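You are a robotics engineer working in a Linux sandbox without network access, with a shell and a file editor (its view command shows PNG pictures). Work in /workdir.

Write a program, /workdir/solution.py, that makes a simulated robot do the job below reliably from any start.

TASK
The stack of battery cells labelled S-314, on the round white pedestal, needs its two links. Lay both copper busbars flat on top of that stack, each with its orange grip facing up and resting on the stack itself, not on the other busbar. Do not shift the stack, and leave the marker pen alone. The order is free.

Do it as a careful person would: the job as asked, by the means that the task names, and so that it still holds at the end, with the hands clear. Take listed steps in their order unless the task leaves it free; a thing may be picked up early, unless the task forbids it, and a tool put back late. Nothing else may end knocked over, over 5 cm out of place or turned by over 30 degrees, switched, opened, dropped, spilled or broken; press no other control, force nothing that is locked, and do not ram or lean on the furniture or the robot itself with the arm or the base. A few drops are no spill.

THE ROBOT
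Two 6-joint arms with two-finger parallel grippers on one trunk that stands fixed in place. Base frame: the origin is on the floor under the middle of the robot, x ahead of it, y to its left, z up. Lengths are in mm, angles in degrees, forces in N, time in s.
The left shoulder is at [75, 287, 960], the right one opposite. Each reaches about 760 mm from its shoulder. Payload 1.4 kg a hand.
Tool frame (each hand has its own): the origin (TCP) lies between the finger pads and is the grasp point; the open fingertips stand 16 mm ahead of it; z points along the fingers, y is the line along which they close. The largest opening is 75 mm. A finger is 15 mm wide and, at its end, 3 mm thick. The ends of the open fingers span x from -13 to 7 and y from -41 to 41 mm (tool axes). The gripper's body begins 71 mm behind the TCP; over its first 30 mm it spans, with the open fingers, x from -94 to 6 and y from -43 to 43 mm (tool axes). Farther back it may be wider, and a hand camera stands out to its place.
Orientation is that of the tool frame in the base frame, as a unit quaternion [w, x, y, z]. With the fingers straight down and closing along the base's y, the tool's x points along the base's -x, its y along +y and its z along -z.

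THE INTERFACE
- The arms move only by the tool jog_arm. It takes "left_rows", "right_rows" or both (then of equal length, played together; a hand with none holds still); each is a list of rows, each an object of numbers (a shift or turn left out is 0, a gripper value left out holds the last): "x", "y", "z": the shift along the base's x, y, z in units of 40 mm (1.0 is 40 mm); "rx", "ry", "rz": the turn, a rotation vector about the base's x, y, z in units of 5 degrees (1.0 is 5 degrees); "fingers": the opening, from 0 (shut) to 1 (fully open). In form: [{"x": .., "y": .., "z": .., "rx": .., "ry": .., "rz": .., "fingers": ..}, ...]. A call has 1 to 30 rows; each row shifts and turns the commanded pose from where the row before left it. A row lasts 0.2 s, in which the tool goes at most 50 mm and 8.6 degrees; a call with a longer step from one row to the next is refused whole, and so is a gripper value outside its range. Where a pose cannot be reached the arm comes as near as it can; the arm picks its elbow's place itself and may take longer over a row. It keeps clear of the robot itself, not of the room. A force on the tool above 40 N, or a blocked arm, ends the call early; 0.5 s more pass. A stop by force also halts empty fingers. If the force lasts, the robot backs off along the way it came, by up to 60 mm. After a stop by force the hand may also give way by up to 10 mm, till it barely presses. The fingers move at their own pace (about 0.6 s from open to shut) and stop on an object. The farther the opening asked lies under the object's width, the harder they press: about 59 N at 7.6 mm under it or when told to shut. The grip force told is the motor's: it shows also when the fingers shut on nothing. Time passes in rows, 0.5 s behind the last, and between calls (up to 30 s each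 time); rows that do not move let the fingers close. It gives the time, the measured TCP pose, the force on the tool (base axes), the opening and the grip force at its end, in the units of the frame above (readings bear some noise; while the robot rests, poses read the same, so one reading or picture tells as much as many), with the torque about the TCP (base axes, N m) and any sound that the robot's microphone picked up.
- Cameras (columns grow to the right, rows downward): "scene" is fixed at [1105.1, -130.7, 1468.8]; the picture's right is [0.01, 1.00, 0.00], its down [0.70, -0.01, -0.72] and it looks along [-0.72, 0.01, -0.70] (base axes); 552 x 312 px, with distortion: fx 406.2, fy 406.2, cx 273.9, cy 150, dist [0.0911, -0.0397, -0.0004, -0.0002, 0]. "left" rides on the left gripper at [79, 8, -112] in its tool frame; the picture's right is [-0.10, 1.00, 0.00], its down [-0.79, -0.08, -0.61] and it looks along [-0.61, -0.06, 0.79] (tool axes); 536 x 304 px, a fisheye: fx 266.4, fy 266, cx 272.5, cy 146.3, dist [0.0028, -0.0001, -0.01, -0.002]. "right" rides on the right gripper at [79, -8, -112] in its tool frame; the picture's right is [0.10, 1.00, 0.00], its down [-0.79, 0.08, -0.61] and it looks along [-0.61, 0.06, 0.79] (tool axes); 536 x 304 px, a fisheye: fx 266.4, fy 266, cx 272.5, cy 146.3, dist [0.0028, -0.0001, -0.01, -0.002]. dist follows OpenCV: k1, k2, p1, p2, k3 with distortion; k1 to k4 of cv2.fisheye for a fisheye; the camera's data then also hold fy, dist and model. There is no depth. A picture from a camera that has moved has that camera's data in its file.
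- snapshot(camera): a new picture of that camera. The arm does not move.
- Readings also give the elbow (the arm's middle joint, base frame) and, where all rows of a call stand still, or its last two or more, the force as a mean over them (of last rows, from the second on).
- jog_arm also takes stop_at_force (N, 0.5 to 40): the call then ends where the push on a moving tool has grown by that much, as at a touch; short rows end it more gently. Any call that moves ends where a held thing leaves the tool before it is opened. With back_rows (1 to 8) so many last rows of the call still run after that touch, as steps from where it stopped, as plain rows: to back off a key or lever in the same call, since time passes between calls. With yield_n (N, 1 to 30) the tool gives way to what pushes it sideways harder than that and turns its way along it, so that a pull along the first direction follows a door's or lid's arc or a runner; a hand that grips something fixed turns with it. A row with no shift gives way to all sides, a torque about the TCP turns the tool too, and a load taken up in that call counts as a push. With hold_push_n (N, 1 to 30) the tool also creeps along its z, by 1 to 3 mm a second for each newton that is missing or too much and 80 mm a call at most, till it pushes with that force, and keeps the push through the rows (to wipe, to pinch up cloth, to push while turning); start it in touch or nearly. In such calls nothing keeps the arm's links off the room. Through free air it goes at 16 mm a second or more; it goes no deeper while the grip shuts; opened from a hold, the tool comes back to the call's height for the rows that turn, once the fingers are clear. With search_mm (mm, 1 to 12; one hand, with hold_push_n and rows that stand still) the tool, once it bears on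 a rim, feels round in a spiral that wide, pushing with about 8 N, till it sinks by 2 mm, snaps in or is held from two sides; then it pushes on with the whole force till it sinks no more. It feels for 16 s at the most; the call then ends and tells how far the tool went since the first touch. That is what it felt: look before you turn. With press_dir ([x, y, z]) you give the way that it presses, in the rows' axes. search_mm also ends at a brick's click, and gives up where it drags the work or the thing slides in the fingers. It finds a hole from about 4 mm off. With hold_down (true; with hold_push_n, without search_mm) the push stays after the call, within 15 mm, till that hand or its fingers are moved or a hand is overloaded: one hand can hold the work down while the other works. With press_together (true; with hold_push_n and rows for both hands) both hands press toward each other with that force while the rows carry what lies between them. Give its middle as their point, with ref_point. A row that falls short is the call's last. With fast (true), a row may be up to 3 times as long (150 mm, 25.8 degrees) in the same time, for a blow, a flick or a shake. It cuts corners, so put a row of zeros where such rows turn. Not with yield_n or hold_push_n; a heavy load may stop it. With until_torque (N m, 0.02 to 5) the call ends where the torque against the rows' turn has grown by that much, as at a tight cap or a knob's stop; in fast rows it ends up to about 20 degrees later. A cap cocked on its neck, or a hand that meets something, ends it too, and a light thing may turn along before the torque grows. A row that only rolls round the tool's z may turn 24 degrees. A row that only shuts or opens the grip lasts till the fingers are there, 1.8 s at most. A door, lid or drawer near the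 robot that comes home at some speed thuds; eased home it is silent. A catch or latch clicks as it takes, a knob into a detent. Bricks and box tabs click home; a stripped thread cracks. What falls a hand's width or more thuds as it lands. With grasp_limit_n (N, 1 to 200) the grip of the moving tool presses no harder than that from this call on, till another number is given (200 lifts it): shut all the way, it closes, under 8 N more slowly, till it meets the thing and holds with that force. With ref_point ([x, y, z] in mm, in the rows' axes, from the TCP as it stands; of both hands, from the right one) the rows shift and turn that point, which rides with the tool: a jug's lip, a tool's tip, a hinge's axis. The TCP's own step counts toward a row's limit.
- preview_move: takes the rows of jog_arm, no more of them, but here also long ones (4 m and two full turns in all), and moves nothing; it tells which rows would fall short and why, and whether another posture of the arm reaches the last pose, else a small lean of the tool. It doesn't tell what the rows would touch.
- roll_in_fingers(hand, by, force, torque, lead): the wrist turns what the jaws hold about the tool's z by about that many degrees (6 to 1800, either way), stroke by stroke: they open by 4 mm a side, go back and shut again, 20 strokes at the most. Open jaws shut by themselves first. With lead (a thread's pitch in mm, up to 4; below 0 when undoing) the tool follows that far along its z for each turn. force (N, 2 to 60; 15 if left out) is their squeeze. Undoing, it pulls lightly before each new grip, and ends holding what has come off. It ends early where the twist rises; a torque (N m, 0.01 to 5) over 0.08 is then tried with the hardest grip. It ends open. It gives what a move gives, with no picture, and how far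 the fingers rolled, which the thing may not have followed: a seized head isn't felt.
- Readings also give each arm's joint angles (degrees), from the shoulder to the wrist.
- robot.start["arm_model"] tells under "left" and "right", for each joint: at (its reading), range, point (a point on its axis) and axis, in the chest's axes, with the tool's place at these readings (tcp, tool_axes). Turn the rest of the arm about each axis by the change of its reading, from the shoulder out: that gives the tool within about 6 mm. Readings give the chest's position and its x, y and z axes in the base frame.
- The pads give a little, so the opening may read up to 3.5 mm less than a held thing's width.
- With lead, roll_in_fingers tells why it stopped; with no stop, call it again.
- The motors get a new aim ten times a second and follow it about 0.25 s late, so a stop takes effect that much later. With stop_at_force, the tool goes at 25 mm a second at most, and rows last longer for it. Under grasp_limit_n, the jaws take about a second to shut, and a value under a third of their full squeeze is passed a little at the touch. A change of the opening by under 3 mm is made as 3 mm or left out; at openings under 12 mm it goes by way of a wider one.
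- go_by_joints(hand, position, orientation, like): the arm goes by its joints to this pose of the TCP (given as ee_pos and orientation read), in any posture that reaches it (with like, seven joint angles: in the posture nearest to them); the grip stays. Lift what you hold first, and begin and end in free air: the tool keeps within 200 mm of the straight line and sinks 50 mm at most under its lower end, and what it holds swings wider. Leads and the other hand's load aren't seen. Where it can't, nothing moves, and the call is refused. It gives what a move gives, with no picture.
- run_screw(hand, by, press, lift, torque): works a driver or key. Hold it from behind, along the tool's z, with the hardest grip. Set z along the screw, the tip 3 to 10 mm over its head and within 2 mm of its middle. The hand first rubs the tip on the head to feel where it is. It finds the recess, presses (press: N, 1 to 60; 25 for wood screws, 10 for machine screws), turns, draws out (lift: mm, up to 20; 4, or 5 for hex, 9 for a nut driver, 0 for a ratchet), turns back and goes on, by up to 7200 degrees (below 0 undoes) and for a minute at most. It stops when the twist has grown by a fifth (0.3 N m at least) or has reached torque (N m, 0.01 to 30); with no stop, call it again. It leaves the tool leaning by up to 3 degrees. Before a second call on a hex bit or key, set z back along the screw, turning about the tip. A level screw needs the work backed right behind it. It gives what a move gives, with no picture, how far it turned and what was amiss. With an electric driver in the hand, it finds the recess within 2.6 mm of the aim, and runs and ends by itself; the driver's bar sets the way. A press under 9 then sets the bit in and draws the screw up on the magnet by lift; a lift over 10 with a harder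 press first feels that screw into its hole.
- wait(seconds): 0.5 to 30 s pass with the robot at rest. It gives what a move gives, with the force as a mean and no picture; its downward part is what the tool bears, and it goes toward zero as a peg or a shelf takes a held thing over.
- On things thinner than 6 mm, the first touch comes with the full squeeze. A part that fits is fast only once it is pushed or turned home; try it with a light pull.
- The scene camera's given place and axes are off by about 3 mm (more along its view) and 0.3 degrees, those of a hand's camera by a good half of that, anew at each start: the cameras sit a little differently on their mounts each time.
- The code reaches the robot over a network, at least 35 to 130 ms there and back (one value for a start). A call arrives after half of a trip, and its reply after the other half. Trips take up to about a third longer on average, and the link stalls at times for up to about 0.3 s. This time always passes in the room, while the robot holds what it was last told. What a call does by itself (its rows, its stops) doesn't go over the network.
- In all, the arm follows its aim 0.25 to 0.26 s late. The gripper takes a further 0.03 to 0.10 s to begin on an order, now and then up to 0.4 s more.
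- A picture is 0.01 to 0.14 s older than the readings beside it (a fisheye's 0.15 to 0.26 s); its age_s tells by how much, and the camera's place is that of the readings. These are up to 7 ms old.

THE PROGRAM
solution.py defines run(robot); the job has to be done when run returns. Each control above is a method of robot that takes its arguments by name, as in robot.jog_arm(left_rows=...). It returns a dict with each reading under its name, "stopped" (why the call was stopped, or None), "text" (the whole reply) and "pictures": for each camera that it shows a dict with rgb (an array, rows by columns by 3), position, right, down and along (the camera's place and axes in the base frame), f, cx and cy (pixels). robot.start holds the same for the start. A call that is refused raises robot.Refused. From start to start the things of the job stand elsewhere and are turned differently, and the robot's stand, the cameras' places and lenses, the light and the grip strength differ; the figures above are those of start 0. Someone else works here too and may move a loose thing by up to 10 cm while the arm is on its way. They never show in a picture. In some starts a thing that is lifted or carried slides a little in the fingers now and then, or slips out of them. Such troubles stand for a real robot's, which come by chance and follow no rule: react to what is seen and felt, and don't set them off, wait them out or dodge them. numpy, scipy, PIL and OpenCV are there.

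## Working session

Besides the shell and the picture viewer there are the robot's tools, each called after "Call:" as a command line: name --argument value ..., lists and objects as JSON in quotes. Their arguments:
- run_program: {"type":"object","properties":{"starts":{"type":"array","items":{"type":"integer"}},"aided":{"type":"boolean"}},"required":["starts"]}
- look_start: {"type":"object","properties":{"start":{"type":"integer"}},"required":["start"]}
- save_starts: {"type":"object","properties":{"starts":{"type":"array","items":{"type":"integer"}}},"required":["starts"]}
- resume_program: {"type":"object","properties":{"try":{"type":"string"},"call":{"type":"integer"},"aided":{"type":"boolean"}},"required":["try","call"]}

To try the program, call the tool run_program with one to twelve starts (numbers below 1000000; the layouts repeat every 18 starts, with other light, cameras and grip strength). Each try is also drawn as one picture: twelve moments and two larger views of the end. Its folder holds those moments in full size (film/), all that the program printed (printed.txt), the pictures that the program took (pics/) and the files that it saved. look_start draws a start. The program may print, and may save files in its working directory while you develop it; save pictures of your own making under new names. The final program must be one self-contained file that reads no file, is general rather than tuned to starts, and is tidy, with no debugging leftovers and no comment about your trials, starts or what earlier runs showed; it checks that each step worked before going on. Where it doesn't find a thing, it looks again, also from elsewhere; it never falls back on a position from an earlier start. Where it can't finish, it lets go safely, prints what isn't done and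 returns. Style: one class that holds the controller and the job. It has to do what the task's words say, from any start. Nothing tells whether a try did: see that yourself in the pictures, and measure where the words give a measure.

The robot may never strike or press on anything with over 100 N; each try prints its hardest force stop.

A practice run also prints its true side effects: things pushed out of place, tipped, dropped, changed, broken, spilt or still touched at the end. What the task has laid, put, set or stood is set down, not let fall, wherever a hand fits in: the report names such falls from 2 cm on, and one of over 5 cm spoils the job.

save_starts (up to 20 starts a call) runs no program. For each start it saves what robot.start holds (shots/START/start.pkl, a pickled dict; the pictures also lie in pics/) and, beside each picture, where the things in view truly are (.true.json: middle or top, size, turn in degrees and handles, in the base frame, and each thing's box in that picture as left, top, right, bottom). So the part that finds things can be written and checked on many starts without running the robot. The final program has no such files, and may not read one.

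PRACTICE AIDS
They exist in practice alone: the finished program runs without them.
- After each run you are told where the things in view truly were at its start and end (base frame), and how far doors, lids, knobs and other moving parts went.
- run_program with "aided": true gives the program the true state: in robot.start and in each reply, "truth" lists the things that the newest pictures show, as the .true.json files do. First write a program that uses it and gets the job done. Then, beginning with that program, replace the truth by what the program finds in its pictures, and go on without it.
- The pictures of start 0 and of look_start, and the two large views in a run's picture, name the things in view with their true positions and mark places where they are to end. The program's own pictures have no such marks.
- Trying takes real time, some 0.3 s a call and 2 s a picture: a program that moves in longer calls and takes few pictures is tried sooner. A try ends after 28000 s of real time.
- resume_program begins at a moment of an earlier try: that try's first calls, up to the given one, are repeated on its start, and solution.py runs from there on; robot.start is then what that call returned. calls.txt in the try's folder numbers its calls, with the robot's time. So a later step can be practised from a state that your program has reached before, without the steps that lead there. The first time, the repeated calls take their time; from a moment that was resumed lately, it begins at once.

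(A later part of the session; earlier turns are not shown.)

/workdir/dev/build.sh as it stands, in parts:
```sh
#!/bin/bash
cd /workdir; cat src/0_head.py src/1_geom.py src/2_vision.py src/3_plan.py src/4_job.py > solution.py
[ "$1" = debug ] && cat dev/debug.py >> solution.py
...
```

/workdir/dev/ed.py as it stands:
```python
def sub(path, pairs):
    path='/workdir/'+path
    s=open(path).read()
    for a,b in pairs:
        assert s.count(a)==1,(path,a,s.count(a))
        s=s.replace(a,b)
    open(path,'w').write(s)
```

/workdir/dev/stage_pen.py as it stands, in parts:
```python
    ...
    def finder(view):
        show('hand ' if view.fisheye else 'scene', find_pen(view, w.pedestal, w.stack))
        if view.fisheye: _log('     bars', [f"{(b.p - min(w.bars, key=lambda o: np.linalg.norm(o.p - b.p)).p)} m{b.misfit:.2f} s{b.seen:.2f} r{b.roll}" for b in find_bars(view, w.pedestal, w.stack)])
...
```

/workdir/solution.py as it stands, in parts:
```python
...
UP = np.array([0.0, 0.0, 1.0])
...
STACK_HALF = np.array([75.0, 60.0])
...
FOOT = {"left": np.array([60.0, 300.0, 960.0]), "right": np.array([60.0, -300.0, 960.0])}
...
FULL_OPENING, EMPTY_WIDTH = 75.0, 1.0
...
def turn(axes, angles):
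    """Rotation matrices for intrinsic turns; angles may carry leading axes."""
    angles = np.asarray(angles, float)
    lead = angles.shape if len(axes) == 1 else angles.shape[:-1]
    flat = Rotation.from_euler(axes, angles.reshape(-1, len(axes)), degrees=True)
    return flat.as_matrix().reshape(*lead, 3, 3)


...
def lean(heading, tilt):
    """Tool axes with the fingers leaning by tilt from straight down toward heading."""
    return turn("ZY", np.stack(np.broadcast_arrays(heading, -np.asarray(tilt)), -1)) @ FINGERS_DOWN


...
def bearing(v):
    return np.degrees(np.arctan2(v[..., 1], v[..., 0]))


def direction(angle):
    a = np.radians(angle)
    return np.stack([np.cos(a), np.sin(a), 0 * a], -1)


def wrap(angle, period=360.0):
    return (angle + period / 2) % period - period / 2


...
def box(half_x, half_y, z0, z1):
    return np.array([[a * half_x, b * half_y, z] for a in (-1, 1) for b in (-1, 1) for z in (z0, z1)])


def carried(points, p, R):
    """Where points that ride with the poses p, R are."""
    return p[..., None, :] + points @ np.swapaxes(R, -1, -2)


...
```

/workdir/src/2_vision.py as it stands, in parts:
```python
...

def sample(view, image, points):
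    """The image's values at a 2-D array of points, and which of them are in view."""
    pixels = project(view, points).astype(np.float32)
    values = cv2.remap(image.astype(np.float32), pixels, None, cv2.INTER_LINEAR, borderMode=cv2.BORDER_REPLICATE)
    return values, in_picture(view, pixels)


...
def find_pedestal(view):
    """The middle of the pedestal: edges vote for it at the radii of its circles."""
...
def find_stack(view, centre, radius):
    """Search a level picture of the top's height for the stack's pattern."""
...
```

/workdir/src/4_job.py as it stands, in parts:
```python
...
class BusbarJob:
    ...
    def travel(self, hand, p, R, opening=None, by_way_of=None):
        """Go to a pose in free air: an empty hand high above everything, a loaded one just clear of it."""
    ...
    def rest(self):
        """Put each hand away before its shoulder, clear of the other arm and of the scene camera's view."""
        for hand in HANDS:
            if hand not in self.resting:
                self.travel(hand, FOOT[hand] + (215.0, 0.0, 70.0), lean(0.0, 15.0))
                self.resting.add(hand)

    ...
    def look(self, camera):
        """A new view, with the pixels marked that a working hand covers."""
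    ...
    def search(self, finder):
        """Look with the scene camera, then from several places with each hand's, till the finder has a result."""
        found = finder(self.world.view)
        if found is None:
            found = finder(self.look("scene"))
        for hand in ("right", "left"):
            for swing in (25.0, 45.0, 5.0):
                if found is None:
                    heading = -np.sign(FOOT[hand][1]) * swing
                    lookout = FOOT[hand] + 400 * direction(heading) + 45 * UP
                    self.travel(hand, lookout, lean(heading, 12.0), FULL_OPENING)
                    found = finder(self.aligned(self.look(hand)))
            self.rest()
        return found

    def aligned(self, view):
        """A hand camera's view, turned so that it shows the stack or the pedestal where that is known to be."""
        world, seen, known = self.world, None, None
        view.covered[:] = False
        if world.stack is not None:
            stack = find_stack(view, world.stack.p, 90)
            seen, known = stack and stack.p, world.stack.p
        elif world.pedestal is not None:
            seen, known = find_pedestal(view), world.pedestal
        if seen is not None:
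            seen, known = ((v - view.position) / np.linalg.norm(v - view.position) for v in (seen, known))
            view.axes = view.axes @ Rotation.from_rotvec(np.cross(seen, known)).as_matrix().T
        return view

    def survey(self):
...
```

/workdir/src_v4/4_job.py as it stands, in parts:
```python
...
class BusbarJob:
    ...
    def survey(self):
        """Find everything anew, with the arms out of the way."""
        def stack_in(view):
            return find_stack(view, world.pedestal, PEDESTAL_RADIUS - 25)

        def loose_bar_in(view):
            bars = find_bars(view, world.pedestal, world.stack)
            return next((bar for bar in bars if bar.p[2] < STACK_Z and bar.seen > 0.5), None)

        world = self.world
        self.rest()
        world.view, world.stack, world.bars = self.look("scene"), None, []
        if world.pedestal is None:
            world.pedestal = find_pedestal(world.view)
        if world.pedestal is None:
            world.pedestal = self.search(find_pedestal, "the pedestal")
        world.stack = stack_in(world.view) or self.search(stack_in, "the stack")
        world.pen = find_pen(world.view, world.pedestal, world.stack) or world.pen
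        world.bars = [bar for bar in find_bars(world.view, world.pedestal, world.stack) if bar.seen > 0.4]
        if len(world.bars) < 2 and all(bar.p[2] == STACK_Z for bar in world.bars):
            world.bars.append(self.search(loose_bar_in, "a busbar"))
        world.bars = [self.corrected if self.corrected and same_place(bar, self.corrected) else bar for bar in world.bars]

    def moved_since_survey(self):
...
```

```bash
cd /workdir && cat src/3_plan.py; cat dev/t14.py; cat dev/stage_pen.py; cat dev/debug.py; cat dev/sum.py
```

```text
BAR_OUTLINE = np.array([(x, y, 0.0) for x in np.linspace(-1, 1, 7) * BAR_HALF[0] for y in (-BAR_HALF[1], BAR_HALF[1])])


def hand_outline(opening):
    """Points that outline the fingers, body, wrist and camera, in the tool frame."""
    gap = opening / 2
    sections = (((7, -13), gap + 3, 16), ((7, -16), gap + 10, -15), ((7, -20), gap + 24, -50),
                ((6, -44, -94), 45, -71), ((6, -44, -94), 50, -120), ((-9, -79), 35, -190),
                ((50, 91), 22, -100), ((50, 91), 22, -124))
    return np.array([(x, side * y, z) for xs, y, z in sections for x in xs for side in (-1, 0, 1)], float)


def combinations(*options):
    return [grid.ravel() for grid in np.meshgrid(*(np.asarray(o, float) for o in options))]


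def same_place(a, b):
    return np.linalg.norm(a.p - b.p) < 7 and abs(wrap(a.yaw - b.yaw, 180)) < 7


def obstacles(world, but=None):
    things = [Record(p=world.stack.p, yaw=world.stack.yaw, half=STACK_HALF, top=TERMINAL_Z),
              Record(p=world.pedestal + HOUSING.offset, **vars(HOUSING))]
    things += [Record(p=bar.p, yaw=bar.yaw, half=BAR_HALF, top=bar.p[2] + bar_height(bar.roll))
               for bar in world.bars if bar is not but]
    return things + ([world.pen] if world.pen else [])


def clearance(points, things, level=False):
    """The least distance of each set of points from the things; with level, as seen from above."""
    distances = [box_distance(points, t.p, t.yaw, t.half, np.inf if level else t.top).min(-1) for t in things]
    return np.min(distances, 0) if things else np.full(points.shape[:-2], np.inf)


def strain(hand, p, R):
    """What tool poses cost the arm: infinite where it cannot take them."""
    q, stretch = inverse_kinematics(hand, p, R)
    possible = (stretch <= LONGEST_STRETCH) & np.all((q >= JOINT_LOW) & (q <= JOINT_HIGH), -1)
    return np.where(possible, (q[..., 4] ** 2 + q[..., 5] ** 2) / 700, np.inf), stretch


def within_reach(hand, p, R):
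    """Lean the hand a few degrees farther forward about its fingertips, till the arm reaches."""
    leant = from_rotation_vector(np.outer(np.arange(7), direction(bearing(R[:, 2]) - 90))) @ R
    places = p + (R - leant) @ FINGERTIP
    i = np.argmin(np.maximum(inverse_kinematics(hand, places, leant)[1], LONGEST_STRETCH - 3))
    return places[i], leant[i]


def drawn_back(hand, p, R):
    """This pose, or the nearest one toward the shoulder that the arm takes with ease."""
    places = p - np.arange(0, 150, 5.0)[:, None] * direction(bearing(p - FOOT[hand]))
    return places[np.argmin(np.maximum(inverse_kinematics(hand, places, R[None])[1], LONGEST_STRETCH - 15))], R


def grasp_poses(bar_p, heading, tilt, by_ends):
    """Tool poses with the fingertips on the tabs (by the ends) or beside the busbar."""
    R = lean(heading, tilt)
    return bar_p + by_ends * TAB_HEIGHT * UP - R @ FINGERTIP, R


def pose_cost(hand, p, R, opening, things):
    """What it costs to work in these poses, with regard to the arm's reach and the room round the hand."""
    effort, stretch = strain(hand, p, R)
    room = clearance(carried(hand_outline(opening), p, R), things)
    cost = effort + 0.025 * lack(470, stretch) + 0.05 * lack(room, 25) + 0.5 * lack(room, 8)
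    return np.where(room > -2, cost, np.inf)


def viewpoint(p, heading):
    """From where the hand first looks at a busbar that it will work on at p."""
    return p - 50 * direction(heading) + 45 * UP


def working_tilts(bar):
    return (20, 32, 45, PEDESTAL_TILT) if bar.p[2] < STACK_Z else (45, LOOKING_TILT) + LAYING_TILTS


def plan_grasp(world, bar, hand, by_ends):
    """The best way for this hand to take the busbar by the ends of its grip, or by its sides.

    An upturned one is taken near one end and well leaning, so that it can be stood on the other end.
    """
    tilts = [tilt for tilt in working_tilts(bar) if tilt >= 45 or not bar.roll]
    backs = (0,) if by_ends else (28, 34) if bar.roll else (0, 14, 24, 34)
    flip, skew, tilt, back = combinations((0, 180), (0, -12, 12), tilts, backs)
    heading = bar.yaw + flip + 90 * by_ends + skew
    p, R = grasp_poses(bar.p - back[:, None] * direction(heading), heading, tilt, by_ends)
    cost = pose_cost(hand, p, R, OPENING[by_ends], obstacles(world, bar))
    cost += 2.5 * np.abs(skew) + 0.012 * back ** 2 + 0.015 * lack(tilt, 45) + 8 * (tilt > 45) * (bar.p[2] < STACK_Z)
    cost += strain(hand, viewpoint(p, heading), R)[0] / 4
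    i = np.argmin(cost)
    return Record(cost=cost[i], bar=bar, hand=hand, by_ends=by_ends, heading=heading[i], tilt=tilt[i], p=p[i], R=R[i],
                  bar_R=turn("Z", bar.yaw + flip[i]), stroke=None)


def plan_push(world, bar, hand, topple):
    """The best stroke of this hand's shut fingers to topple a busbar from its side, or else to swing it toward the arm.

    A toppling stroke ends rising, as the fingers' friction would hold the busbar down.  The stroke's
    points are given as shifts from the pose with the fingertips at the busbar's middle.
    """
    toward = bearing(bar.p - FOOT[hand])
    along, short, skew, tilt = combinations((0, -15, 15, -30, 30) if topple else (-34, 34), (0, 10, 20, 30),
                                            (0, -20, 20, -40, 40), working_tilts(bar))
    heading, side = toward + skew, np.full(len(along), bar.roll) if topple else wrap(toward - bar.yaw, 180) * along
    way = np.outer(np.sign(side), direction(bar.yaw + 90))
    middle = np.outer(along + 8 * np.cos(np.radians(heading - bar.yaw)), direction(bar.yaw)) + 5 * UP
    end = middle + (32 - short[:, None]) * way
    stroke = np.array([middle - 40 * way, end - 28 * way, end + 22 * topple * UP])
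    p, R = grasp_poses(bar.p, heading, tilt, False)
    cost = np.max([pose_cost(hand, p + shift, R, 0.0, obstacles(world, bar)) for shift in stroke], 0)
    cost += strain(hand, viewpoint(p, heading), R)[0] / 4
    pulling = np.maximum(-np.sum(way * direction(heading), 1), 0)
    cost += 0.01 * along ** 2 + 0.05 * short ** 2 + 0.015 * lack(tilt, 45) + 0.5 * pulling * tilt + 50 * (not topple)
    cost[np.linalg.norm((bar.p + 70 * topple * way - world.pedestal)[:, :2], axis=1) > PEDESTAL_RADIUS - 20] = np.inf
    i = np.argmin(cost)
    return Record(cost=cost[i], bar=bar, hand=hand, by_ends=None, heading=heading[i], tilt=tilt[i], p=p[i], R=R[i],
                  bar_R=bar.R, stroke=stroke[:, i])


def plan_ways(world, bar, hand):
    """This hand's ways to get on with a busbar, as it lies."""
    if bar.roll == 0:
        return [plan_grasp(world, bar, hand, by_ends) for by_ends in (True, False)]
    righting = plan_grasp(world, bar, hand, False) if bar.roll == 180 else plan_push(world, bar, hand, True)
    return [righting, plan_push(world, bar, hand, False)]


def nominal_hold(hand):
    """A busbar in the fingers as a grasp by the ends leaves it: its y points ahead."""
    p, R = grasp_poses(np.zeros(3), 90.0, 45.0, True)
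    return Record(hand=hand, by_ends=True, p=-p @ R, R=R.T)


def settling(bar_R):
    """How a busbar that stands on an edge shifts when it is let go: its centre of mass sinks straight down."""
    return TAB_HEIGHT * bar_R[..., 2] * (1, 1, 0) - (np.abs(bar_R[..., 2, :2]) @ BAR_HALF)[..., None] * UP


def release_poses(hold, place, yaw, tilt):
    """Tool poses that set the held busbar down; it stands on an edge unless tilt is that of the grasp."""
    tipped = tilt - tilt_of(hold.R)
    angles = (yaw, tipped, 0) if hold.by_ends else (yaw, 0, -tipped)
    bar_R = turn("ZXY", np.stack(np.broadcast_arrays(*angles), -1))
    R = bar_R @ hold.R.T
    return place - settling(bar_R) - R @ hold.p, R


def seating(stack, place, yaw):
    """How well busbars lie at these places: the leeway of each way to lie flat, and inside the top's edge.

    The ways are between the rows of terminals, along one row, and with just one end up on a row.
    """
    u = np.abs((place - stack.p) @ direction(stack.yaw))
    along, across = np.abs(direction(yaw - stack.yaw)[..., :2] * BAR_HALF).T
    inner, outer = TERMINAL_ROW
    ways = (inner - u - along - across, np.minimum(u - inner, outer - u),
            np.min([u + along - across - inner, u - along - across + inner, inner - u - 10], 0))
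    return np.array(ways), margin_on_stack(stack, carried(BAR_OUTLINE, place, turn("Z", yaw))).min(-1)


def is_laid(world, bar):
    """Whether this busbar lies flat on the stack's top, and off the other one."""
    if bar.p[2] != STACK_Z or bar.roll or bar.misfit > 0.35:
        return False
    sight_line = bar.p - world.view.position
    places = bar.p + np.outer(np.array([CELL_Z, TERMINAL_Z, STACK_Z]) - STACK_Z, sight_line / sight_line[2])
    ways, margin = seating(world.stack, places, np.full(3, bar.yaw))
    others = [t for t in obstacles(world, bar)[2:] if t.top > TERMINAL_Z]
    return (np.any((ways.diagonal() > -3) & (margin > -10))
            and clearance(carried(BAR_OUTLINE, bar.p, bar.R), others, level=True) > -1)


def bearing_height(stack, place, yaw):
    """The height at which the near edge of a busbar meets the stack's top."""
    edge = place + BAR_OUTLINE[::2] @ turn("Z", yaw).T
    u = np.abs((edge - stack.p) @ direction(stack.yaw))
    return TERMINAL_Z if np.any((u > TERMINAL_ROW[0]) & (u < TERMINAL_ROW[1])) else CELL_Z


def plan_slot(world, hold, offset):
    """Where on the stack the held busbar goes; a first one leaves room for the second on its near side.

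    offset is by how much the arm's readings differ there from what the scene camera shows.
    """
    stack, laid = world.stack, [t for t in obstacles(world)[2:] if t.top > TERMINAL_Z]
    across, pitch = bearing(stack.p - FOOT[hold.hand]) - 90, 2.5
    grid = np.meshgrid(across + wrap(stack.yaw - across, 5) + np.arange(-45, 46, 5), np.arange(-65, 50, pitch),
                       np.arange(-36, 37, 4), indexing="ij")
    yaw, ahead, aside = (values.ravel() for values in grid)
    place = stack.p + ahead[:, None] * direction(yaw + 90) + aside[:, None] * direction(yaw)
    ways, margin = seating(stack, place, yaw)
    gap = clearance(carried(BAR_OUTLINE, place, turn("Z", yaw)), laid, level=True)
    footing = (0.4 * lack(ways, 8) + [[0], [1], [6]]).min(0) + 0.06 * lack(margin, 14) + 0.15 * lack(gap, 16)
    footing += 0.001 * (ahead ** 2 + aside ** 2)
    usable = np.flatnonzero((margin > -10) & (gap > 3) & (footing < footing.min() + 60))
    cost, tilts = np.full(len(yaw), np.inf), np.zeros(len(yaw))
    for tilt in LAYING_TILTS if len(usable) else ():
        readings = release_poses(hold, place[usable] + offset.p, yaw[usable] + offset.yaw, tilt)
        effort, stretch = strain(hold.hand, *readings)
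        points = carried(hand_outline(60.0), *release_poses(hold, place[usable], yaw[usable], tilt))
        total = footing[usable] + effort + 0.015 * lack(485, stretch) + 0.02 * lack(24, abs(tilt - tilt_of(hold.R)))
        camera_room = clearance(points[:, -12:], obstacles(world)[:1])
        total += 0.1 * lack(camera_room, 32) + 0.2 * lack(clearance(points, laid), 8)
        better = total < cost[usable]
        cost[usable[better]], tilts[usable[better]] = total[better], tilt
    if not laid:
        cost = cost.reshape(grid[0].shape)
        line_best, second = cost.min(2), np.full(cost.shape[:2], 200.0)
        for lines in range(13, 36):
            squeeze = 0.15 * lack(lines * pitch - 2 * BAR_HALF[1], 16)
            second[:, lines:] = np.minimum(second[:, lines:], line_best[:, :-lines] + squeeze)
        cost = (cost + second[..., None]).ravel()
    i = np.argmin(cost)
    height = bearing_height(stack, place[i], yaw[i])
    return Record(cost=cost[i], p=np.r_[place[i, :2], height], yaw=yaw[i], tilt=tilts[i])


def plan_spot(world, hold, layer, near):
    """A free place in view on the pedestal from which the laying hand can take the held busbar by its ends."""
    steps = np.arange(-300, 301, 20)
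    x, y, yaw = combinations(steps, steps, np.arange(0, 360, 12))
    place = world.pedestal + np.c_[x, y, 0 * x]
    tilt = tilt_of(hold.R) - OVERTURN if hold.roll else min(tilt_of(hold.R), PEDESTAL_TILT)
    cost = strain(hold.hand, *release_poses(hold, place, yaw, tilt))[0]
    cost += 0.01 * lack(PEDESTAL_RADIUS - np.hypot(x, y), 110)
    keep = np.isfinite(cost) & (np.hypot(x, y) < PEDESTAL_RADIUS - 60)
    if not keep.any():
        return Record(cost=np.inf)
    place, yaw, things = place[keep], yaw[keep], obstacles(world)
    cost = pose_cost(hold.hand, *release_poses(hold, place, yaw, tilt), OPENING[hold.by_ends], things) + cost[keep] / 2
    lies = place + 30 * (hold.roll != 0) * direction(yaw)       # one that is stood on its end falls toward the hand
    retaking = [pose_cost(layer, *grasp_poses(lies, yaw + side, 45.0, True), OPENING[True], things)
                for side in (-90, 90)]
    cost += np.minimum(np.min(retaking, 0), 100)
    for old in world.failures:
        cost += 10 * (np.linalg.norm(lies - old.bar.p, axis=1) < 60) * (np.abs(wrap(yaw - old.bar.yaw, 180)) < 20)
    room = clearance(carried(BAR_OUTLINE, lies, turn("Z", yaw)), things, level=True)
    cost += np.where(room > 15, 0.02 * lack(room, 65), np.inf)
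    cost += 0.01 * lack(PEDESTAL_RADIUS - np.linalg.norm(lies - world.pedestal, axis=1), 90)
    around = carried(BAR_OUTLINE * (1.4, 2.6, 1), lies, turn("Z", yaw))
    behind_stack, in_view = sample(world.view, stack_mask(world.view, world.stack), around)
    cost += 40 * np.maximum(behind_stack, ~in_view).mean(1)
    cost += 0.02 * np.linalg.norm(place - near, axis=1) + 0.02 * np.linalg.norm(place - world.stack.p, axis=1)
    i = np.argmin(cost)
    return Record(cost=cost[i], p=place[i], yaw=yaw[i], tilt=tilt)


def route(hand, start, goal, outline, things, headroom, lowest):
    """Poses from start to goal, as low as clears the things on the way.

    Seen from above the way is straight, unless the hand turns so far that the joints have to lead.
    """
    (p0, R0), (p1, R1) = start, goal
    spin = rotation_vector(R1 @ R0.T)
    count = int(max(np.linalg.norm((p1 - p0)[:2]) / 20, np.linalg.norm(spin) / 5)) + 2
    part = np.linspace(0, 1, count)[:, None]
    p, R = p0 + part * (p1 - p0), from_rotation_vector(part * spin) @ R0
    if np.linalg.norm(spin) > 100:
        q0, q1 = (inverse_kinematics(hand, *pose)[0] for pose in (start, goal))
        p, R = map(np.array, zip(*(forward_kinematics(hand, q) for q in q0 + part * (q1 - q0))))
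    points = carried(outline, 0 * p, R)
    ground = np.full(points.shape[:-1], PEDESTAL_Z)
    for t in things:
        near = box_distance(points + p[:, None], t.p, t.yaw, t.half, np.inf) < 22
        ground[near] = np.maximum(ground[near], t.top)
    height = np.maximum((ground + headroom - points[..., 2]).max(1), lowest)
    height[[0, -1]] = np.maximum(height, p[:, 2])[[0, -1]]
    apart = np.abs(np.arange(count)[:, None] - np.arange(count))
    p[:, 2] = (height - 22 * np.maximum(apart - 1, 0)).max(1)
    return list(zip(p, R))
exec(open('/workdir/dev/lib.py').read())
import glob,copy
def unit(v): return v/np.linalg.norm(v,axis=-1,keepdims=True)
def al(view,ped,st,mode):
    view=copy.copy(view)
    for it in range(2 if mode else 1):
        s=find_stack(view,st.p,90)
        if s is None: return view
        c=box(*STACK_HALF,0,0)[::2]
        seen=s.p+c@turn('Z',st.yaw+wrap(s.yaw-st.yaw,180)).T; known=st.p+c@turn('Z',st.yaw).T
        if mode==0:
            view.axes=view.axes@Rotation.from_rotvec(np.cross(unit(s.p-view.position),unit(st.p-view.position))).as_matrix().T;continue
        if mode==2:
            p=find_pedestal(view)
            if p is not None and np.linalg.norm(p-ped)<80: seen=np.vstack([seen,p]);known=np.vstack([known,ped])
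        view.axes=view.axes@Rotation.align_vectors(unit(known-view.position),unit(seen-view.position))[0].as_matrix().T
    return view
E={0:[],1:[],2:[],3:[]}
for d in sorted(glob.glob('/workdir/runs/044_*'))[int(sys.argv[1])::2]:
    pics=sorted(glob.glob(d+'/pics/*.png'))
    v=make_view(picture([p for p in pics if 'scene' in p][1])); ped=find_pedestal(v); st=find_stack(v,ped,330); bars=find_bars(v,ped,st)
    for p in [p for p in pics if 'scene' not in p and '/000' not in p][-6:]:
        hv=make_view(picture(p)); o=''
        for m in (0,1,2,3):
            a=al(hv,ped,st,m) if m<3 else hv
            e=[min(np.linalg.norm(b.p-k.p) for k in bars) for b in find_bars(a,ped,st)]; E[m]+=e; o+=f' | {np.array(e)}'.ljust(16)
        print(p.split('/')[3],p[-13:],find_stack(hv,st.p,90) is not None,o,flush=True)
print({m:np.percentile(E[m],[50,90]) for m in E})


def run(robot):
    job = BusbarJob(robot); job.survey(); w = job.world
    def show(name, pen): _log(name, pen and f"cap {(pen.cap - w.stack.p)[:2]} yaw {wrap(pen.yaw + 135):.0f} half {pen.half[0]}")
    show('survey', w.pen)
    def finder(view):
        show('hand ' if view.fisheye else 'scene', find_pen(view, w.pedestal, w.stack))
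        if view.fisheye: _log('     bars', [f"{(b.p - min(w.bars, key=lambda o: np.linalg.norm(o.p - b.p)).p)} m{b.misfit:.2f} s{b.seen:.2f} r{b.roll}" for b in find_bars(view, w.pedestal, w.stack)])
    job.search(finder)


# ---- development wrapper ----
import functools
np.set_printoptions(precision=1, suppress=True, linewidth=200)
import builtins
def _log(*a):
    with open('log.txt','a') as f: builtins.print(*a,file=f)
def print(*a):
    builtins.print(*[str(x)[:90] for x in a]); _log(*a)
def _truth(job):
    T = job.state.get('truth') or []
    return ' '.join(f"[{t['centre'][0]:.0f} {t['centre'][1]:.0f} {t['centre'][2]:.0f} y{t['yaw']:.0f} t{t['tilt']}]" for t in T if 'bus' in t['name'])
def _wrap(name, show):
    f = getattr(BusbarJob, name)
    @functools.wraps(f)
    def g(self, *a, **k):
        r = f(self, *a, **k)
        _log(f"{self.state['time']:.0f} {name}", show(self, r, *a), _truth(self))
        return r
    setattr(BusbarJob, name, g)
def _bar(b): return 'None' if b is None else f"{b.p} y{b.yaw:.0f} r{b.roll} m{b.misfit:.2f} s{b.seen:.2f}"
def _tilt(R): return np.degrees(np.arccos(-R[2, 2]))
def _sight(s, b, g, *a):
    p, R = s.pose(g.hand); tw = b.R @ g.bar_R.T
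    miss = ((p + R @ FINGERTIP - b.p) @ tw - (g.p - g.bar.p) - g.R @ FINGERTIP) @ turn('Z', g.heading)
    return f"d{b.p - g.bar.p} E{rotation_vector(tw) @ turn('Z', g.heading)} miss{miss} r{b.roll} m{b.misfit:.2f} str{inverse_kinematics(g.hand, p, R)[1]:.0f}"
_wrap('survey', lambda s, r: f"stack {s.world.stack.p[:2]} y{s.world.stack.yaw:.0f} " + ' | '.join(_bar(b) + (f" mg{margin_on_stack(s.world.stack, carried(BAR_OUTLINE, b.p, b.R)).min():.0f}" + f" way{seating(s.world.stack, b.p[None], np.array([b.yaw]))[0].ravel()} laid={is_laid(s.world, b)}" if b.p[2] > 800 else '') for b in s.world.bars))
_wrap('choose_grasp', lambda s, g: f"{g.hand} ends={g.by_ends} cost {g.cost:.0f} head {g.heading:.0f} tilt {_tilt(g.R):.0f} layer {s.layer}")
_wrap('sight', _sight)
_wrap('check_hold', lambda s, r: f"{s.hold.p} rot{rotation_vector(s.hold.R @ nominal_hold('left').R.T)} w{s.state[s.hold.hand + '_gripper_width']}")
_wrap('hover', lambda s, t, *a: f"{t.p} y{t.yaw:.0f} tilt {t.tilt:.0f} cost {t.cost:.0f} err {s.pose(s.hold.hand)[0] - s.release_pose(t)[0] - HEADROOM * UP}")
_wrap('touch_down', lambda s, r, h, p, R, *a: f"err {s.pose(h)[0] - p} str{inverse_kinematics(h, p, R)[1]:.0f}")
_cor = BusbarJob.correct
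def _co(o, slot, b):
    r = _cor(o, slot, b)
    _log(f"   correct {r:.1f} {b.p[:2] - slot.p[:2]} off {o.p} {o.yaw:.1f} tilt {slot.tilt}")
    return r
BusbarJob.correct = staticmethod(_co)
_lb, _last = locate_bar, [None]
def locate_bar(*a, **k):
    _last[0] = _lb(*a, **k)
    return _last[0]
def _mh(s, r, slot):
    b, T = _last[0], s.state.get('truth') or []
    st = [t for t in T if 'stack' in t['name']]
    if b is None or not st: return 'None'
    mid = b.p + 7 * b.R[:, 2]
    t = min((t for t in T if 'bus' in t['name']), key=lambda t: np.linalg.norm(t['centre'] - mid))
    return f"{'HIDDEN' if r is None else 'ok'} seen {b.seen:.2f} m{b.misfit:.2f} err {(mid - s.world.stack.p - t['centre'] + st[0]['centre'])[:2]} {wrap(b.yaw - t['yaw'], 180):.0f}"
_wrap('measure_held', _mh)
_wrap('push', lambda s, r, g: f'{g.stroke.ravel()}')
_cmd = BusbarJob.command
def _c(self, hand, aims, opening=None):
    import sys
    try: _cmd(self, hand, aims, opening)
    finally:
        if 'reach' in self.state['text'] or 'short' in self.state['text']: _log('TEXT', [l for l in self.state['text'].splitlines() if 'reach' in l or 'short' in l])
    qa = inverse_kinematics(hand, *self.aim[hand])[0]
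    if np.linalg.norm(self.aim[hand][0] - self.pose(hand)[0]) > 35: _log('TEXT', str({k: v for k, v in self.state.items() if k not in ('text', 'pictures', 'truth') and not k.startswith(('left', 'right'))}) + self.state['text'][600:].replace('\n', ' / '))
    q = inverse_kinematics(hand, *self.pose(hand))[0]
    f, names = sys._getframe(1), []
    while f and len(names) < 5: names.append(f.f_code.co_name); f = f.f_back
    with open('cmd.txt', 'a') as o: builtins.print(f"{self.state['time']:.0f}", '/'.join(n for n in names if n != 'g'), hand, 'p', self.pose(hand)[0], 'lead', self.aim[hand][0] - self.pose(hand)[0], 'q', q, 'qa-q', (qa - q)[1:4], 'bias', self.bias[hand][1:4], 'F', self.state[hand + '_contact_force'], _truth(self), file=o)
BusbarJob.command = _c
_wrap('let_go', lambda s, r: '')
_wrap('put_back', lambda s, r: '')
_wrap('aligned', lambda s, r, v: '')
import sys,glob,re
for d in sorted(glob.glob(f'/workdir/runs/{sys.argv[1]}'+('' if '_' in sys.argv[1] else '_*')),key=lambda d:int(d.split('start')[1])):
    L=open((glob.glob(d+'/**/log.txt',recursive=True)+[d+'/printed.txt'])[0]).read().splitlines()
    print('==',d.split('/')[-1],'lines',len(L))
    for l in L:
        if len(sys.argv)>2 and re.search(sys.argv[2],l) or l.startswith(('Setback','Both','Not','Trace','  File')) or 'Error' in l: print('  ',l[:210])
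```

```bash
cd /workdir && ls runs | tail -15; cat dev/mont.py; cat dev/ed.py; d=$(ls -d runs/044_* | head -1); ls $d/pics | head -40
```

```text
039_start191
039_start192
039_start193
039_start194
039_start195
039_start196
039_start197
044_start16
044_start5003
044_start5026
044_start5049
044_start5056
044_start5060
044_start5064
044_start5068
import sys,cv2,numpy as np,glob
def mont(files,out,cols=3,scale=1):
    ims=[]
    for f in files:
        im=cv2.imread(f);c=np.zeros((312,552,3),np.uint8);h,w=min(312,im.shape[0]),min(552,im.shape[1]);c[:h,:w]=im[:h,:w]
        c=cv2.resize(c,None,fx=scale,fy=scale,interpolation=cv2.INTER_CUBIC)
        cv2.putText(c,f.split('/')[-1][:-4],(5,14),0,0.45,(0,0,255),1);ims.append(c)
    while len(ims)%cols: ims.append(np.zeros_like(ims[0]))
    cv2.imwrite(out,np.vstack([np.hstack(ims[i:i+cols]) for i in range(0,len(ims),cols)]))
if __name__=='__main__':
    mont(sys.argv[3:],'/workdir/m0.png',int(sys.argv[1]),float(sys.argv[2]))
def sub(path, pairs):
    path='/workdir/'+path
    s=open(path).read()
    for a,b in pairs:
        assert s.count(a)==1,(path,a,s.count(a))
        s=s.replace(a,b)
    open(path,'w').write(s)
000_left.json
000_left.png
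000_right.json
000_right.png
000_scene.json
000_scene.png
004_scene.json
004_scene.png
005_scene.json
005_scene.png
007_right.json
007_right.png
010_right.json
010_right.png
012_scene.json
012_scene.png
014_right.json
014_right.png
017_right.json
017_right.png
019_right.json
019_right.png
023_left.json
023_left.png
026_left.json
026_left.png
028_left.json
028_left.png
```

```bash
cd /workdir && python3 dev/mont.py 3 1 $(for s in 5056 5026; do ls runs/044_start$s/pics/*.png | grep -v scene | grep -v /000 | tail -6; done)
```

```text
(no output)
```

View /workdir/m0.png

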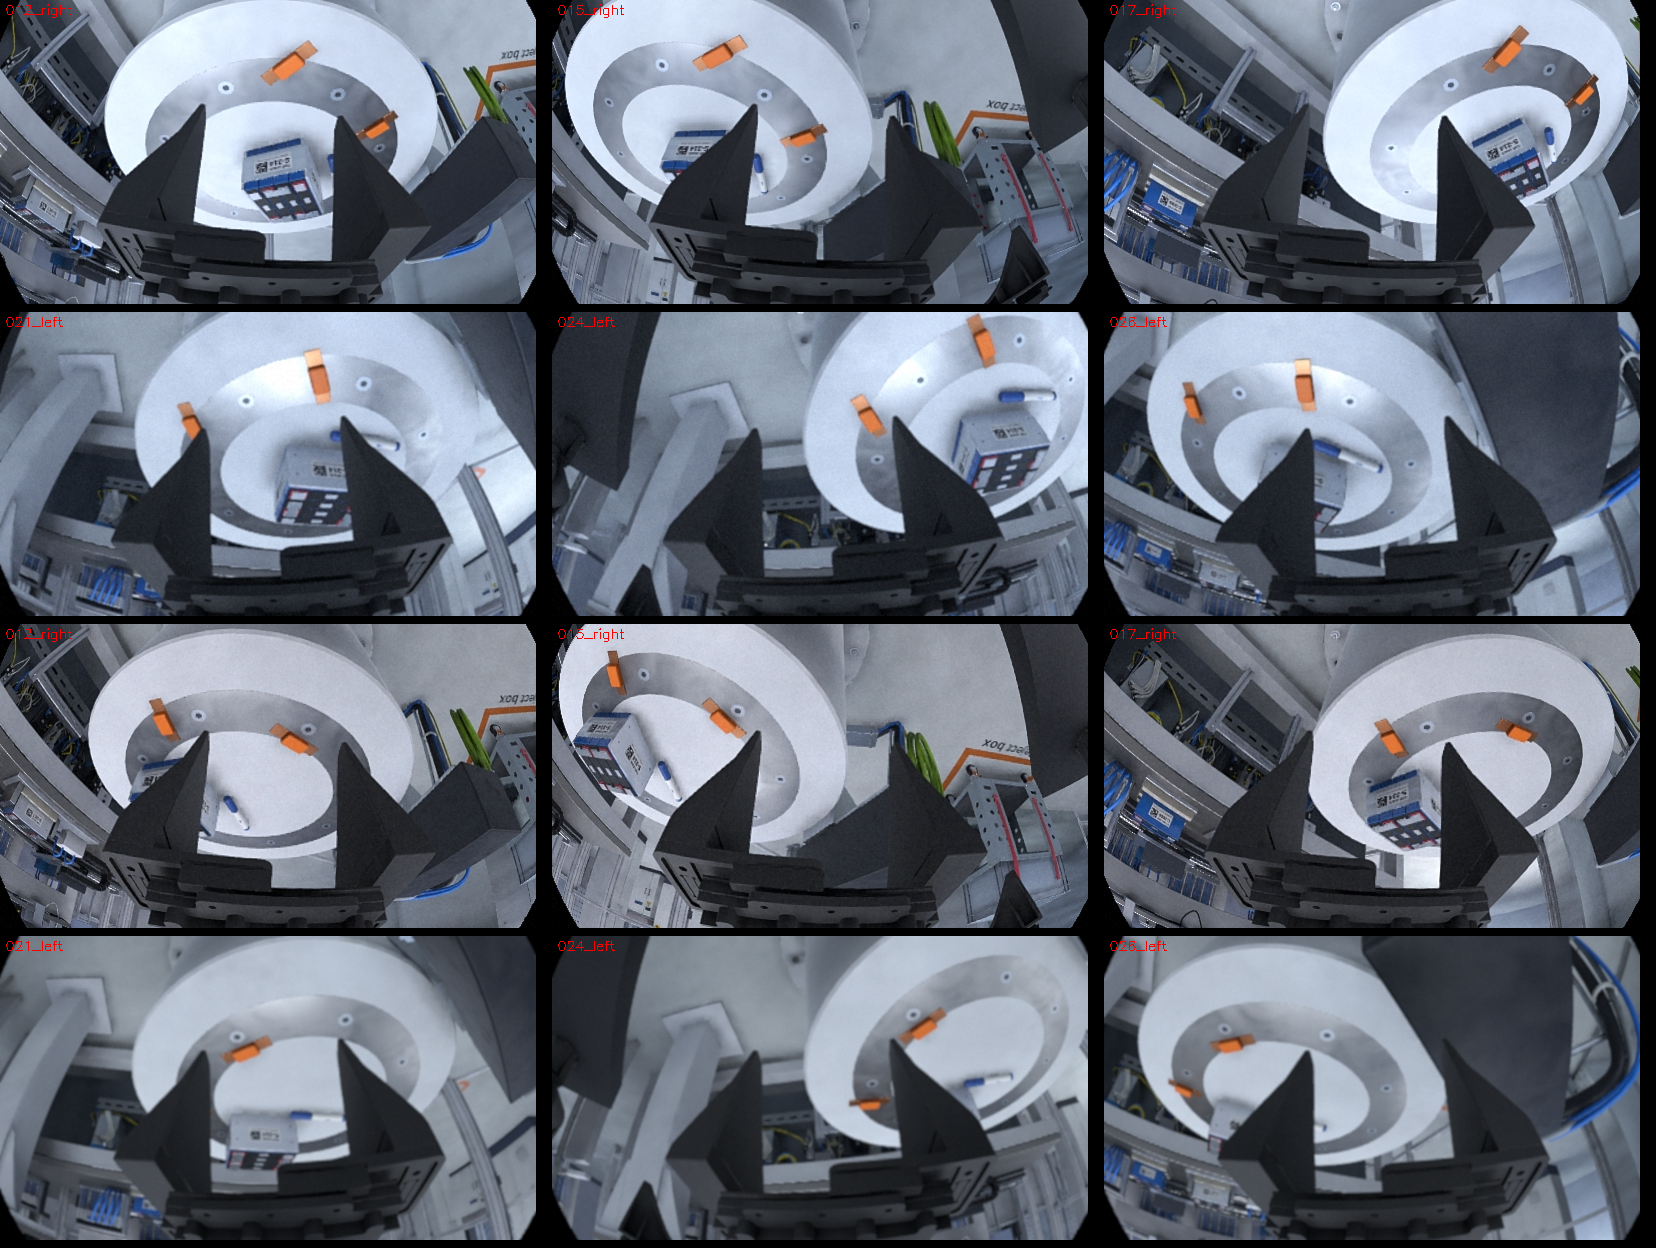

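```bash
cd /workdir && cp -r src src_v7 && python3 - <<'E'
exec(open('dev/ed.py').read())
sub('src/4_job.py',[
('''        found = finder(self.world.view)
        if found is None:
            found = finder(self.look("scene"))
        for hand in ("right", "left"):
            for swing in (25.0, 45.0, 5.0):
                if found is None:
                    heading = -np.sign(FOOT[hand][1]) * swing
                    lookout = FOOT[hand] + 400 * direction(heading) + 45 * UP
                    self.travel(hand, lookout, lean(heading, 12.0), FULL_OPENING)
                    found = finder(self.aligned(self.look(hand)))
            self.rest()
        return found
''','''        world = self.world
        found, target = finder(world.view), world.stack.p if world.stack else world.pedestal
        if found is None:
            found = finder(self.look("scene"))
        for hand in ("right", "left"):
            for swing in -np.sign(FOOT[hand][1]) * np.array([25.0, 45.0, 5.0]):
                if found is None:
                    lookout = FOOT[hand] + 400 * direction(swing) + 55 * UP
                    heading = swing if target is None else bearing(target - lookout)
                    self.travel(hand, lookout, lean(heading, 22.0), FULL_OPENING)
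                    found = finder(self.aligned(self.look(hand)))
            self.rest()
        return found
'''),
('''        world, seen, known = self.world, None, None
        view.covered[:] = False
        if world.stack is not None:
            stack = find_stack(view, world.stack.p, 90)
            seen, known = stack and stack.p, world.stack.p
        elif world.pedestal is not None:
            seen, known = find_pedestal(view), world.pedestal
        if seen is not None:
            seen, known = ((v - view.position) / np.linalg.norm(v - view.position) for v in (seen, known))
            view.axes = view.axes @ Rotation.from_rotvec(np.cross(seen, known)).as_matrix().T
        return view
''','''        stack, pedestal, corners = self.world.stack, self.world.pedestal, box(*STACK_HALF, 0, 0)[::2]
        view.covered[:] = False
        seen = None if pedestal is None else find_pedestal(view)
        if seen is not None and np.linalg.norm(seen - pedestal) < 90:
            turn_view(view, seen + corners, pedestal + corners)
        for _ in range(2 * bool(stack)):
            seen = find_stack(view, stack.p, 90)
            if seen:
                yaw = stack.yaw + wrap(seen.yaw - stack.yaw, 180)
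                turn_view(view, carried(corners, seen.p, turn("Z", yaw)),
                          carried(corners, stack.p, turn("Z", stack.yaw)))
        return view
''')])
sub('src/2_vision.py',[('''def sample(view, image, points):''','''def turn_view(view, seen, known):
    """Turn a view's axes so that what it shows at the points seen comes to lie at those known."""
    seen, known = ((p - view.position) / np.linalg.norm(p - view.position, axis=1)[:, None] for p in (seen, known))
    view.axes = view.axes @ Rotation.align_vectors(known, seen)[0].as_matrix().T


def sample(view, image, points):''')])
E
dev/build.sh debug && cat dev/stage_pen.py >> solution.py
```

```text
1432 solution.py
```

Call:
run_program --starts '[5003,5026,5049,5056,5060,5064]' --aided true

```text
start 5003: the program ran to its end; ended at 41 s after 18 calls; force stops 0; side effects: none; picture: runs/045_start5003/film.png
truly, at the start (base frame, mm): copper busbar middle [583.0, 76.0, 777.0], turned -32.0 degrees; cell stack middle [631.0, -97.0, 818.0], turned -180.0 degrees; copper busbar middle [433.0, 75.0, 777.0], turned 176.0 degrees; marker pen middle [660.0, 189.0, 779.0], turned -135.0 degrees
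truly, at the end (base frame, mm): copper busbar middle [583.0, 76.0, 777.0], turned -32.0 degrees; cell stack middle [631.0, -97.0, 818.0], turned -180.0 degrees; copper busbar middle [433.0, 75.0, 777.0], turned 176.0 degrees

start 5026: the program ran to its end; ended at 56 s after 26 calls; force stops 0; side effects: none; picture: runs/045_start5026/film.png
truly, at the start (base frame, mm): copper busbar middle [655.0, -211.0, 777.0], turned -141.0 degrees; cell stack middle [808.0, -135.0, 818.0], turned 45.0 degrees; copper busbar middle [579.0, -5.0, 777.0], turned 84.0 degrees
truly, at the end (base frame, mm): copper busbar middle [655.0, -211.0, 777.0], turned -141.0 degrees; cell stack middle [808.0, -135.0, 818.0], turned 45.0 degrees; copper busbar middle [579.0, -5.0, 777.0], turned 84.0 degrees

start 5049: the program ran to its end; ended at 46 s after 22 calls; force stops 0; side effects: none; picture: runs/045_start5049/film.png
truly, at the start (base frame, mm): copper busbar middle [569.0, 57.0, 777.0], turned 53.0 degrees; cell stack middle [713.0, -107.0, 818.0], turned 65.0 degrees; copper busbar middle [549.0, 156.0, 777.0], turned -78.0 degrees
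truly, at the end (base frame, mm): copper busbar middle [569.0, 57.0, 777.0], turned 53.0 degrees; cell stack middle [713.0, -107.0, 818.0], turned 65.0 degrees; copper busbar middle [549.0, 156.0, 777.0], turned -78.0 degrees

start 5056: the program ran to its end; ended at 48 s after 22 calls; force stops 0; side effects: none; picture: runs/045_start5056/film.png
truly, at the start (base frame, mm): copper busbar middle [500.0, -63.0, 777.0], turned -20.0 degrees; cell stack middle [716.0, 52.0, 818.0], turned -133.0 degrees; copper busbar middle [536.0, 144.0, 777.0], turned -16.0 degrees
truly, at the end (base frame, mm): copper busbar middle [500.0, -63.0, 777.0], turned -20.0 degrees; cell stack middle [716.0, 52.0, 818.0], turned -133.0 degrees; copper busbar middle [536.0, 144.0, 777.0], turned -16.0 degrees

start 5060: the program ran to its end; ended at 49 s after 24 calls; force stops 0; side effects: none; picture: runs/045_start5060/film.png
truly, at the start (base frame, mm): copper busbar middle [483.0, -42.0, 777.0], turned 127.0 degrees; cell stack middle [692.0, -13.0, 818.0], turned 99.0 degrees; copper busbar middle [559.0, 112.0, 777.0], turned 170.0 degrees; marker pen middle [667.0, 181.0, 779.0], turned -135.0 degrees
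truly, at the end (base frame, mm): copper busbar middle [483.0, -42.0, 777.0], turned 127.0 degrees; cell stack middle [692.0, -13.0, 818.0], turned 99.0 degrees; copper busbar middle [559.0, 112.0, 777.0], turned 170.0 degrees

start 5064: the program ran to its end; ended at 48 s after 22 calls; force stops 0; side effects: none; picture: runs/045_start5064/film.png
truly, at the start (base frame, mm): copper busbar middle [472.0, -37.0, 777.0], turned -2.0 degrees; cell stack middle [692.0, -27.0, 818.0], turned 27.0 degrees; copper busbar middle [537.0, 59.0, 777.0], turned 85.0 degrees
truly, at the end (base frame, mm): copper busbar middle [472.0, -37.0, 777.0], turned -2.0 degrees; cell stack middle [692.0, -27.0, 818.0], turned 27.0 degrees; copper busbar middle [537.0, 59.0, 777.0], turned 85.0 degrees
```

```bash
cd /workdir && for d in runs/045_*; do echo $d; grep -v aligned $d/log.txt | cut -c1-170; done
```

```text
runs/045_start5003
6 survey stack [630.1 -96.5] y-180 [582.2  74.7 770. ] y148 r0 m0.09 s1.18 | [431.7  74.8 770. ] y-4 r0 m0.10 s1.08 [583 76 777 y-32 t0] [433 75 777 y176 t0]
survey cap [ -6.6 246.9] yaw -175 half 70.0
scene cap [ -6.6 246.9] yaw -175 half 70.0
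scene cap [ -6.6 246.9] yaw -175 half 70.0
hand  cap [  1.2 257.6] yaw 179 half 70.0
     bars ['[2.6 2.6 0. ] m0.13 s1.03 r0', '[3.1 4.5 0. ] m0.14 s1.03 r0']
hand  cap [  2.9 256.7] yaw 179 half 70.0
     bars ['[3.1 1.1 0. ] m0.09 s0.80 r0', '[4.2 2.5 0. ] m0.12 s1.03 r0']
hand  None
     bars ['[-0.5  5.7  0. ] m0.18 s1.05 r0', '[ 47.9 -19.6   0. ] m0.48 s0.22 r0']
hand  cap [-17.4 253.4] yaw 179 half 70.0
     bars ['[-16.    2.2   0. ] m0.10 s1.03 r0', '[-13.4   4.6   0. ] m0.09 s0.60 r0']
hand  cap [-16.2 254.2] yaw -179 half 70.0
     bars ['[-9.4  2.1  0. ] m0.05 s0.65 r0', '[-12.2   2.8   0. ] m0.13 s1.03 r0']
hand  cap [  2.7 253.4] yaw 180 half 70.0
     bars ['[ 2.7 -0.6  0. ] m0.10 s1.01 r0', '[1.7 1.2 0. ] m0.10 s1.02 r0']
runs/045_start5026
22 survey stack [ 811.2 -130.9] y45 [581.3   0.7 770. ] y84 r0 m0.07 s1.02 | [ 656.5 -205.8  770. ] y39 r0 m0.06 s1.10 [655 -211 777 y-141 t0] [579 -5 777 y84 t0]
survey cap [ -2.3 116.6] yaw 175 half 115.0
scene None
scene None
hand  None
     bars ['[-0.6 -4.7  0. ] m0.08 s1.03 r0', '[ 3.4 -4.3  0. ] m0.08 s1.01 r0']
hand  None
     bars ['[-1.1  1.3  0. ] m0.10 s1.01 r0']
hand  cap [ -0.8 117.7] yaw 174 half 115.0
     bars ['[-0.2 -2.3  0. ] m0.10 s1.03 r0', '[ 1.9 -2.   0. ] m0.07 s1.01 r0']
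hand  None
     bars ['[ 9.1 -2.9  0. ] m0.27 s1.01 r0', '[ 3.2 -4.3  0. ] m0.12 s1.01 r0']
hand  None
     bars ['[-9.1 -4.3  0. ] m0.14 s1.01 r0', '[ 1.6 -2.4  0. ] m0.12 s1.01 r0']
hand  None
     bars ['[ 1.6 -7.8  0. ] m0.12 s1.01 r0', '[ 7.8 -9.4  0. ] m0.16 s1.01 r0']
runs/045_start5049
15 survey stack [ 711.6 -107.8] y65 [546.2 157.2 770. ] y101 r0 m0.08 s1.16 | [566.2  57.1 770. ] y53 r0 m0.06 s1.08 [569 57 777 y53 t0] [549 156 777 y-78 t0]
survey cap [ 37.4 289.1] yaw -180 half 70.0
scene None
scene None
hand  cap [ 36.8 288.9] yaw -177 half 70.0
     bars ['[ 2.4 -6.2  0. ] m0.08 s1.07 r0', '[ 3.3 -4.7  0. ] m0.10 s1.04 r0']
hand  cap [ 44.4 292.5] yaw -179 half 70.0
     bars ['[ 6.7 -4.1  0. ] m0.09 s1.02 r0', '[ 7.1 -4.4  0. ] m0.08 s1.05 r0']
hand  None
     bars ['[ 3.8 -1.9  0. ] m0.07 s1.05 r0', '[ 2.7 -1.4  0. ] m0.04 s1.03 r0']
hand  cap [ 42.4 294.5] yaw -179 half 70.0
     bars ['[ 4.2 -2.3  0. ] m0.08 s1.01 r0', '[ 3.9 -2.5  0. ] m0.08 s1.01 r0']
hand  cap [ 46.1 294.1] yaw 179 half 70.0
     bars ['[ 5.6 -0.9  0. ] m0.08 s1.02 r0', '[ 6.8 -0.7  0. ] m0.07 s1.05 r0']
hand  cap [ 29.6 289.1] yaw 179 half 70.0
     bars ['[-6.8 -0.7  0. ] m0.08 s1.02 r0', '[-12.7   1.3   0. ] m0.10 s1.00 r0']
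runs/045_start5056
14 survey stack [716.3  44.1] y-133 [534.1 138.2 770. ] y164 r0 m0.07 s1.02 | [498.3 -70.  770. ] y159 r0 m0.07 s1.08 [500 -63 777 y-20 t0] [536 144 777 y-16 t0]
survey cap [-58.7  77.7] yaw 180 half 70.0
scene None
scene None
hand  cap [-76.5  73.4] yaw -179 half 115.0
     bars ['[ 3.4 -1.9  0. ] m0.10 s1.03 r0', '[-10.8 -13.6   0. ] m0.14 s1.02 r0']
hand  None
     bars ['[ 5.4 -0.1  0. ] m0.11 s1.02 r0', '[2.4 1.8 0. ] m0.08 s1.02 r0']
hand  None
     bars ['[ 2.5 -9.2  0. ] m0.13 s1.02 r0']
hand  cap [-61.6  81.3] yaw 179 half 70.0
     bars ['[1.4 0.6 0. ] m0.08 s1.03 r0', '[-1.6  1.3  0. ] m0.10 s1.04 r0']
hand  cap [-65.4  79.5] yaw -179 half 115.0
     bars ['[1.1 0.1 0. ] m0.10 s1.02 r0', '[-2.  -1.6  0. ] m0.07 s1.02 r0']
hand  cap [-64.9  81.8] yaw -178 half 70.0
     bars ['[-1.5 -3.5  0. ] m0.10 s1.02 r0', '[  1.1 -11.4   0. ] m0.09 s1.03 r0']
runs/045_start5060
18 survey stack [694.5  -2.2] y98 [484.3 -29.9 770. ] y125 r0 m0.11 s1.05 | [561.7 126.1 770. ] y169 r0 m0.10 s1.04 [483 -42 777 y127 t0] [559 112 777 y170 t0]
survey cap [-48.7 165.5] yaw 173 half 115.0
scene None
scene None
hand  None
     bars ['[ 1.4 -1.3  0. ] m0.07 s1.04 r0', '[2.3 3.6 0. ] m0.07 s1.02 r0']
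hand  cap [-47.8 166.1] yaw 14 half 70.0
     bars ['[7.7 2.4 0. ] m0.07 s1.02 r0', '[4.5 0.1 0. ] m0.08 s1.03 r0']
hand  cap [-53.4 168.9] yaw -175 half 70.0
     bars ['[ 0.4 -2.4  0. ] m0.09 s1.02 r0']
hand  cap [-53. 163.] yaw -178 half 70.0
     bars ['[ 1.9 -5.5  0. ] m0.06 s1.03 r0', '[ 5.5 -3.6  0. ] m0.07 s1.04 r0']
hand  cap [-55.9 162.4] yaw -177 half 70.0
     bars ['[ 5.7 -5.5  0. ] m0.08 s1.02 r0', '[ 1.  -4.6  0. ] m0.08 s1.03 r0']
hand  cap [-52.7 161. ] yaw -178 half 70.0
     bars ['[ 2.3 -7.   0. ] m0.08 s1.01 r0', '[ 5.4 -1.3  0. ] m0.11 s1.02 r0']
runs/045_start5064
15 survey stack [690.  -26.1] y27 [470.3 -35.9 770. ] y-3 r0 m0.08 s1.03 | [535.4  60.8 770. ] y86 r0 m0.08 s0.97 [472 -37 777 y-2 t0] [537 59 777 y85 t0]
survey cap [-77.6  72.5] yaw -175 half 70.0
scene None
scene None
hand  cap [-78.5  71.3] yaw -177 half 70.0
     bars ['[ 2.5 -1.2  0. ] m0.10 s1.04 r0', '[ 1.4 -1.4  0. ] m0.11 s1.02 r0']
hand  cap [-79.9  70.8] yaw 177 half 115.0
     bars ['[ 1.2 -1.9  0. ] m0.08 s1.02 r0', '[ 0.6 -2.3  0. ] m0.10 s1.01 r0']
hand  None
     bars ['[0.1 4.3 0. ] m0.25 s1.02 r0', '[2.  4.5 0. ] m0.11 s1.03 r0']
hand  cap [-78.7  72.9] yaw -179 half 70.0
     bars ['[ 1.7 -3.8  0. ] m0.10 s1.03 r0', '[ 0.8 -3.8  0. ] m0.08 s1.01 r0']
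hand  cap [-79.8  72.3] yaw -177 half 70.0
     bars ['[ 0.1 -4.   0. ] m0.07 s1.02 r0', '[-0.4 -2.8  0. ] m0.08 s1.01 r0']
hand  None
     bars ['[ 0.1 -5.3  0. ] m0.08 s1.01 r0', '[ 0.3 -6.4  0. ] m0.28 s1.02 r0']
```

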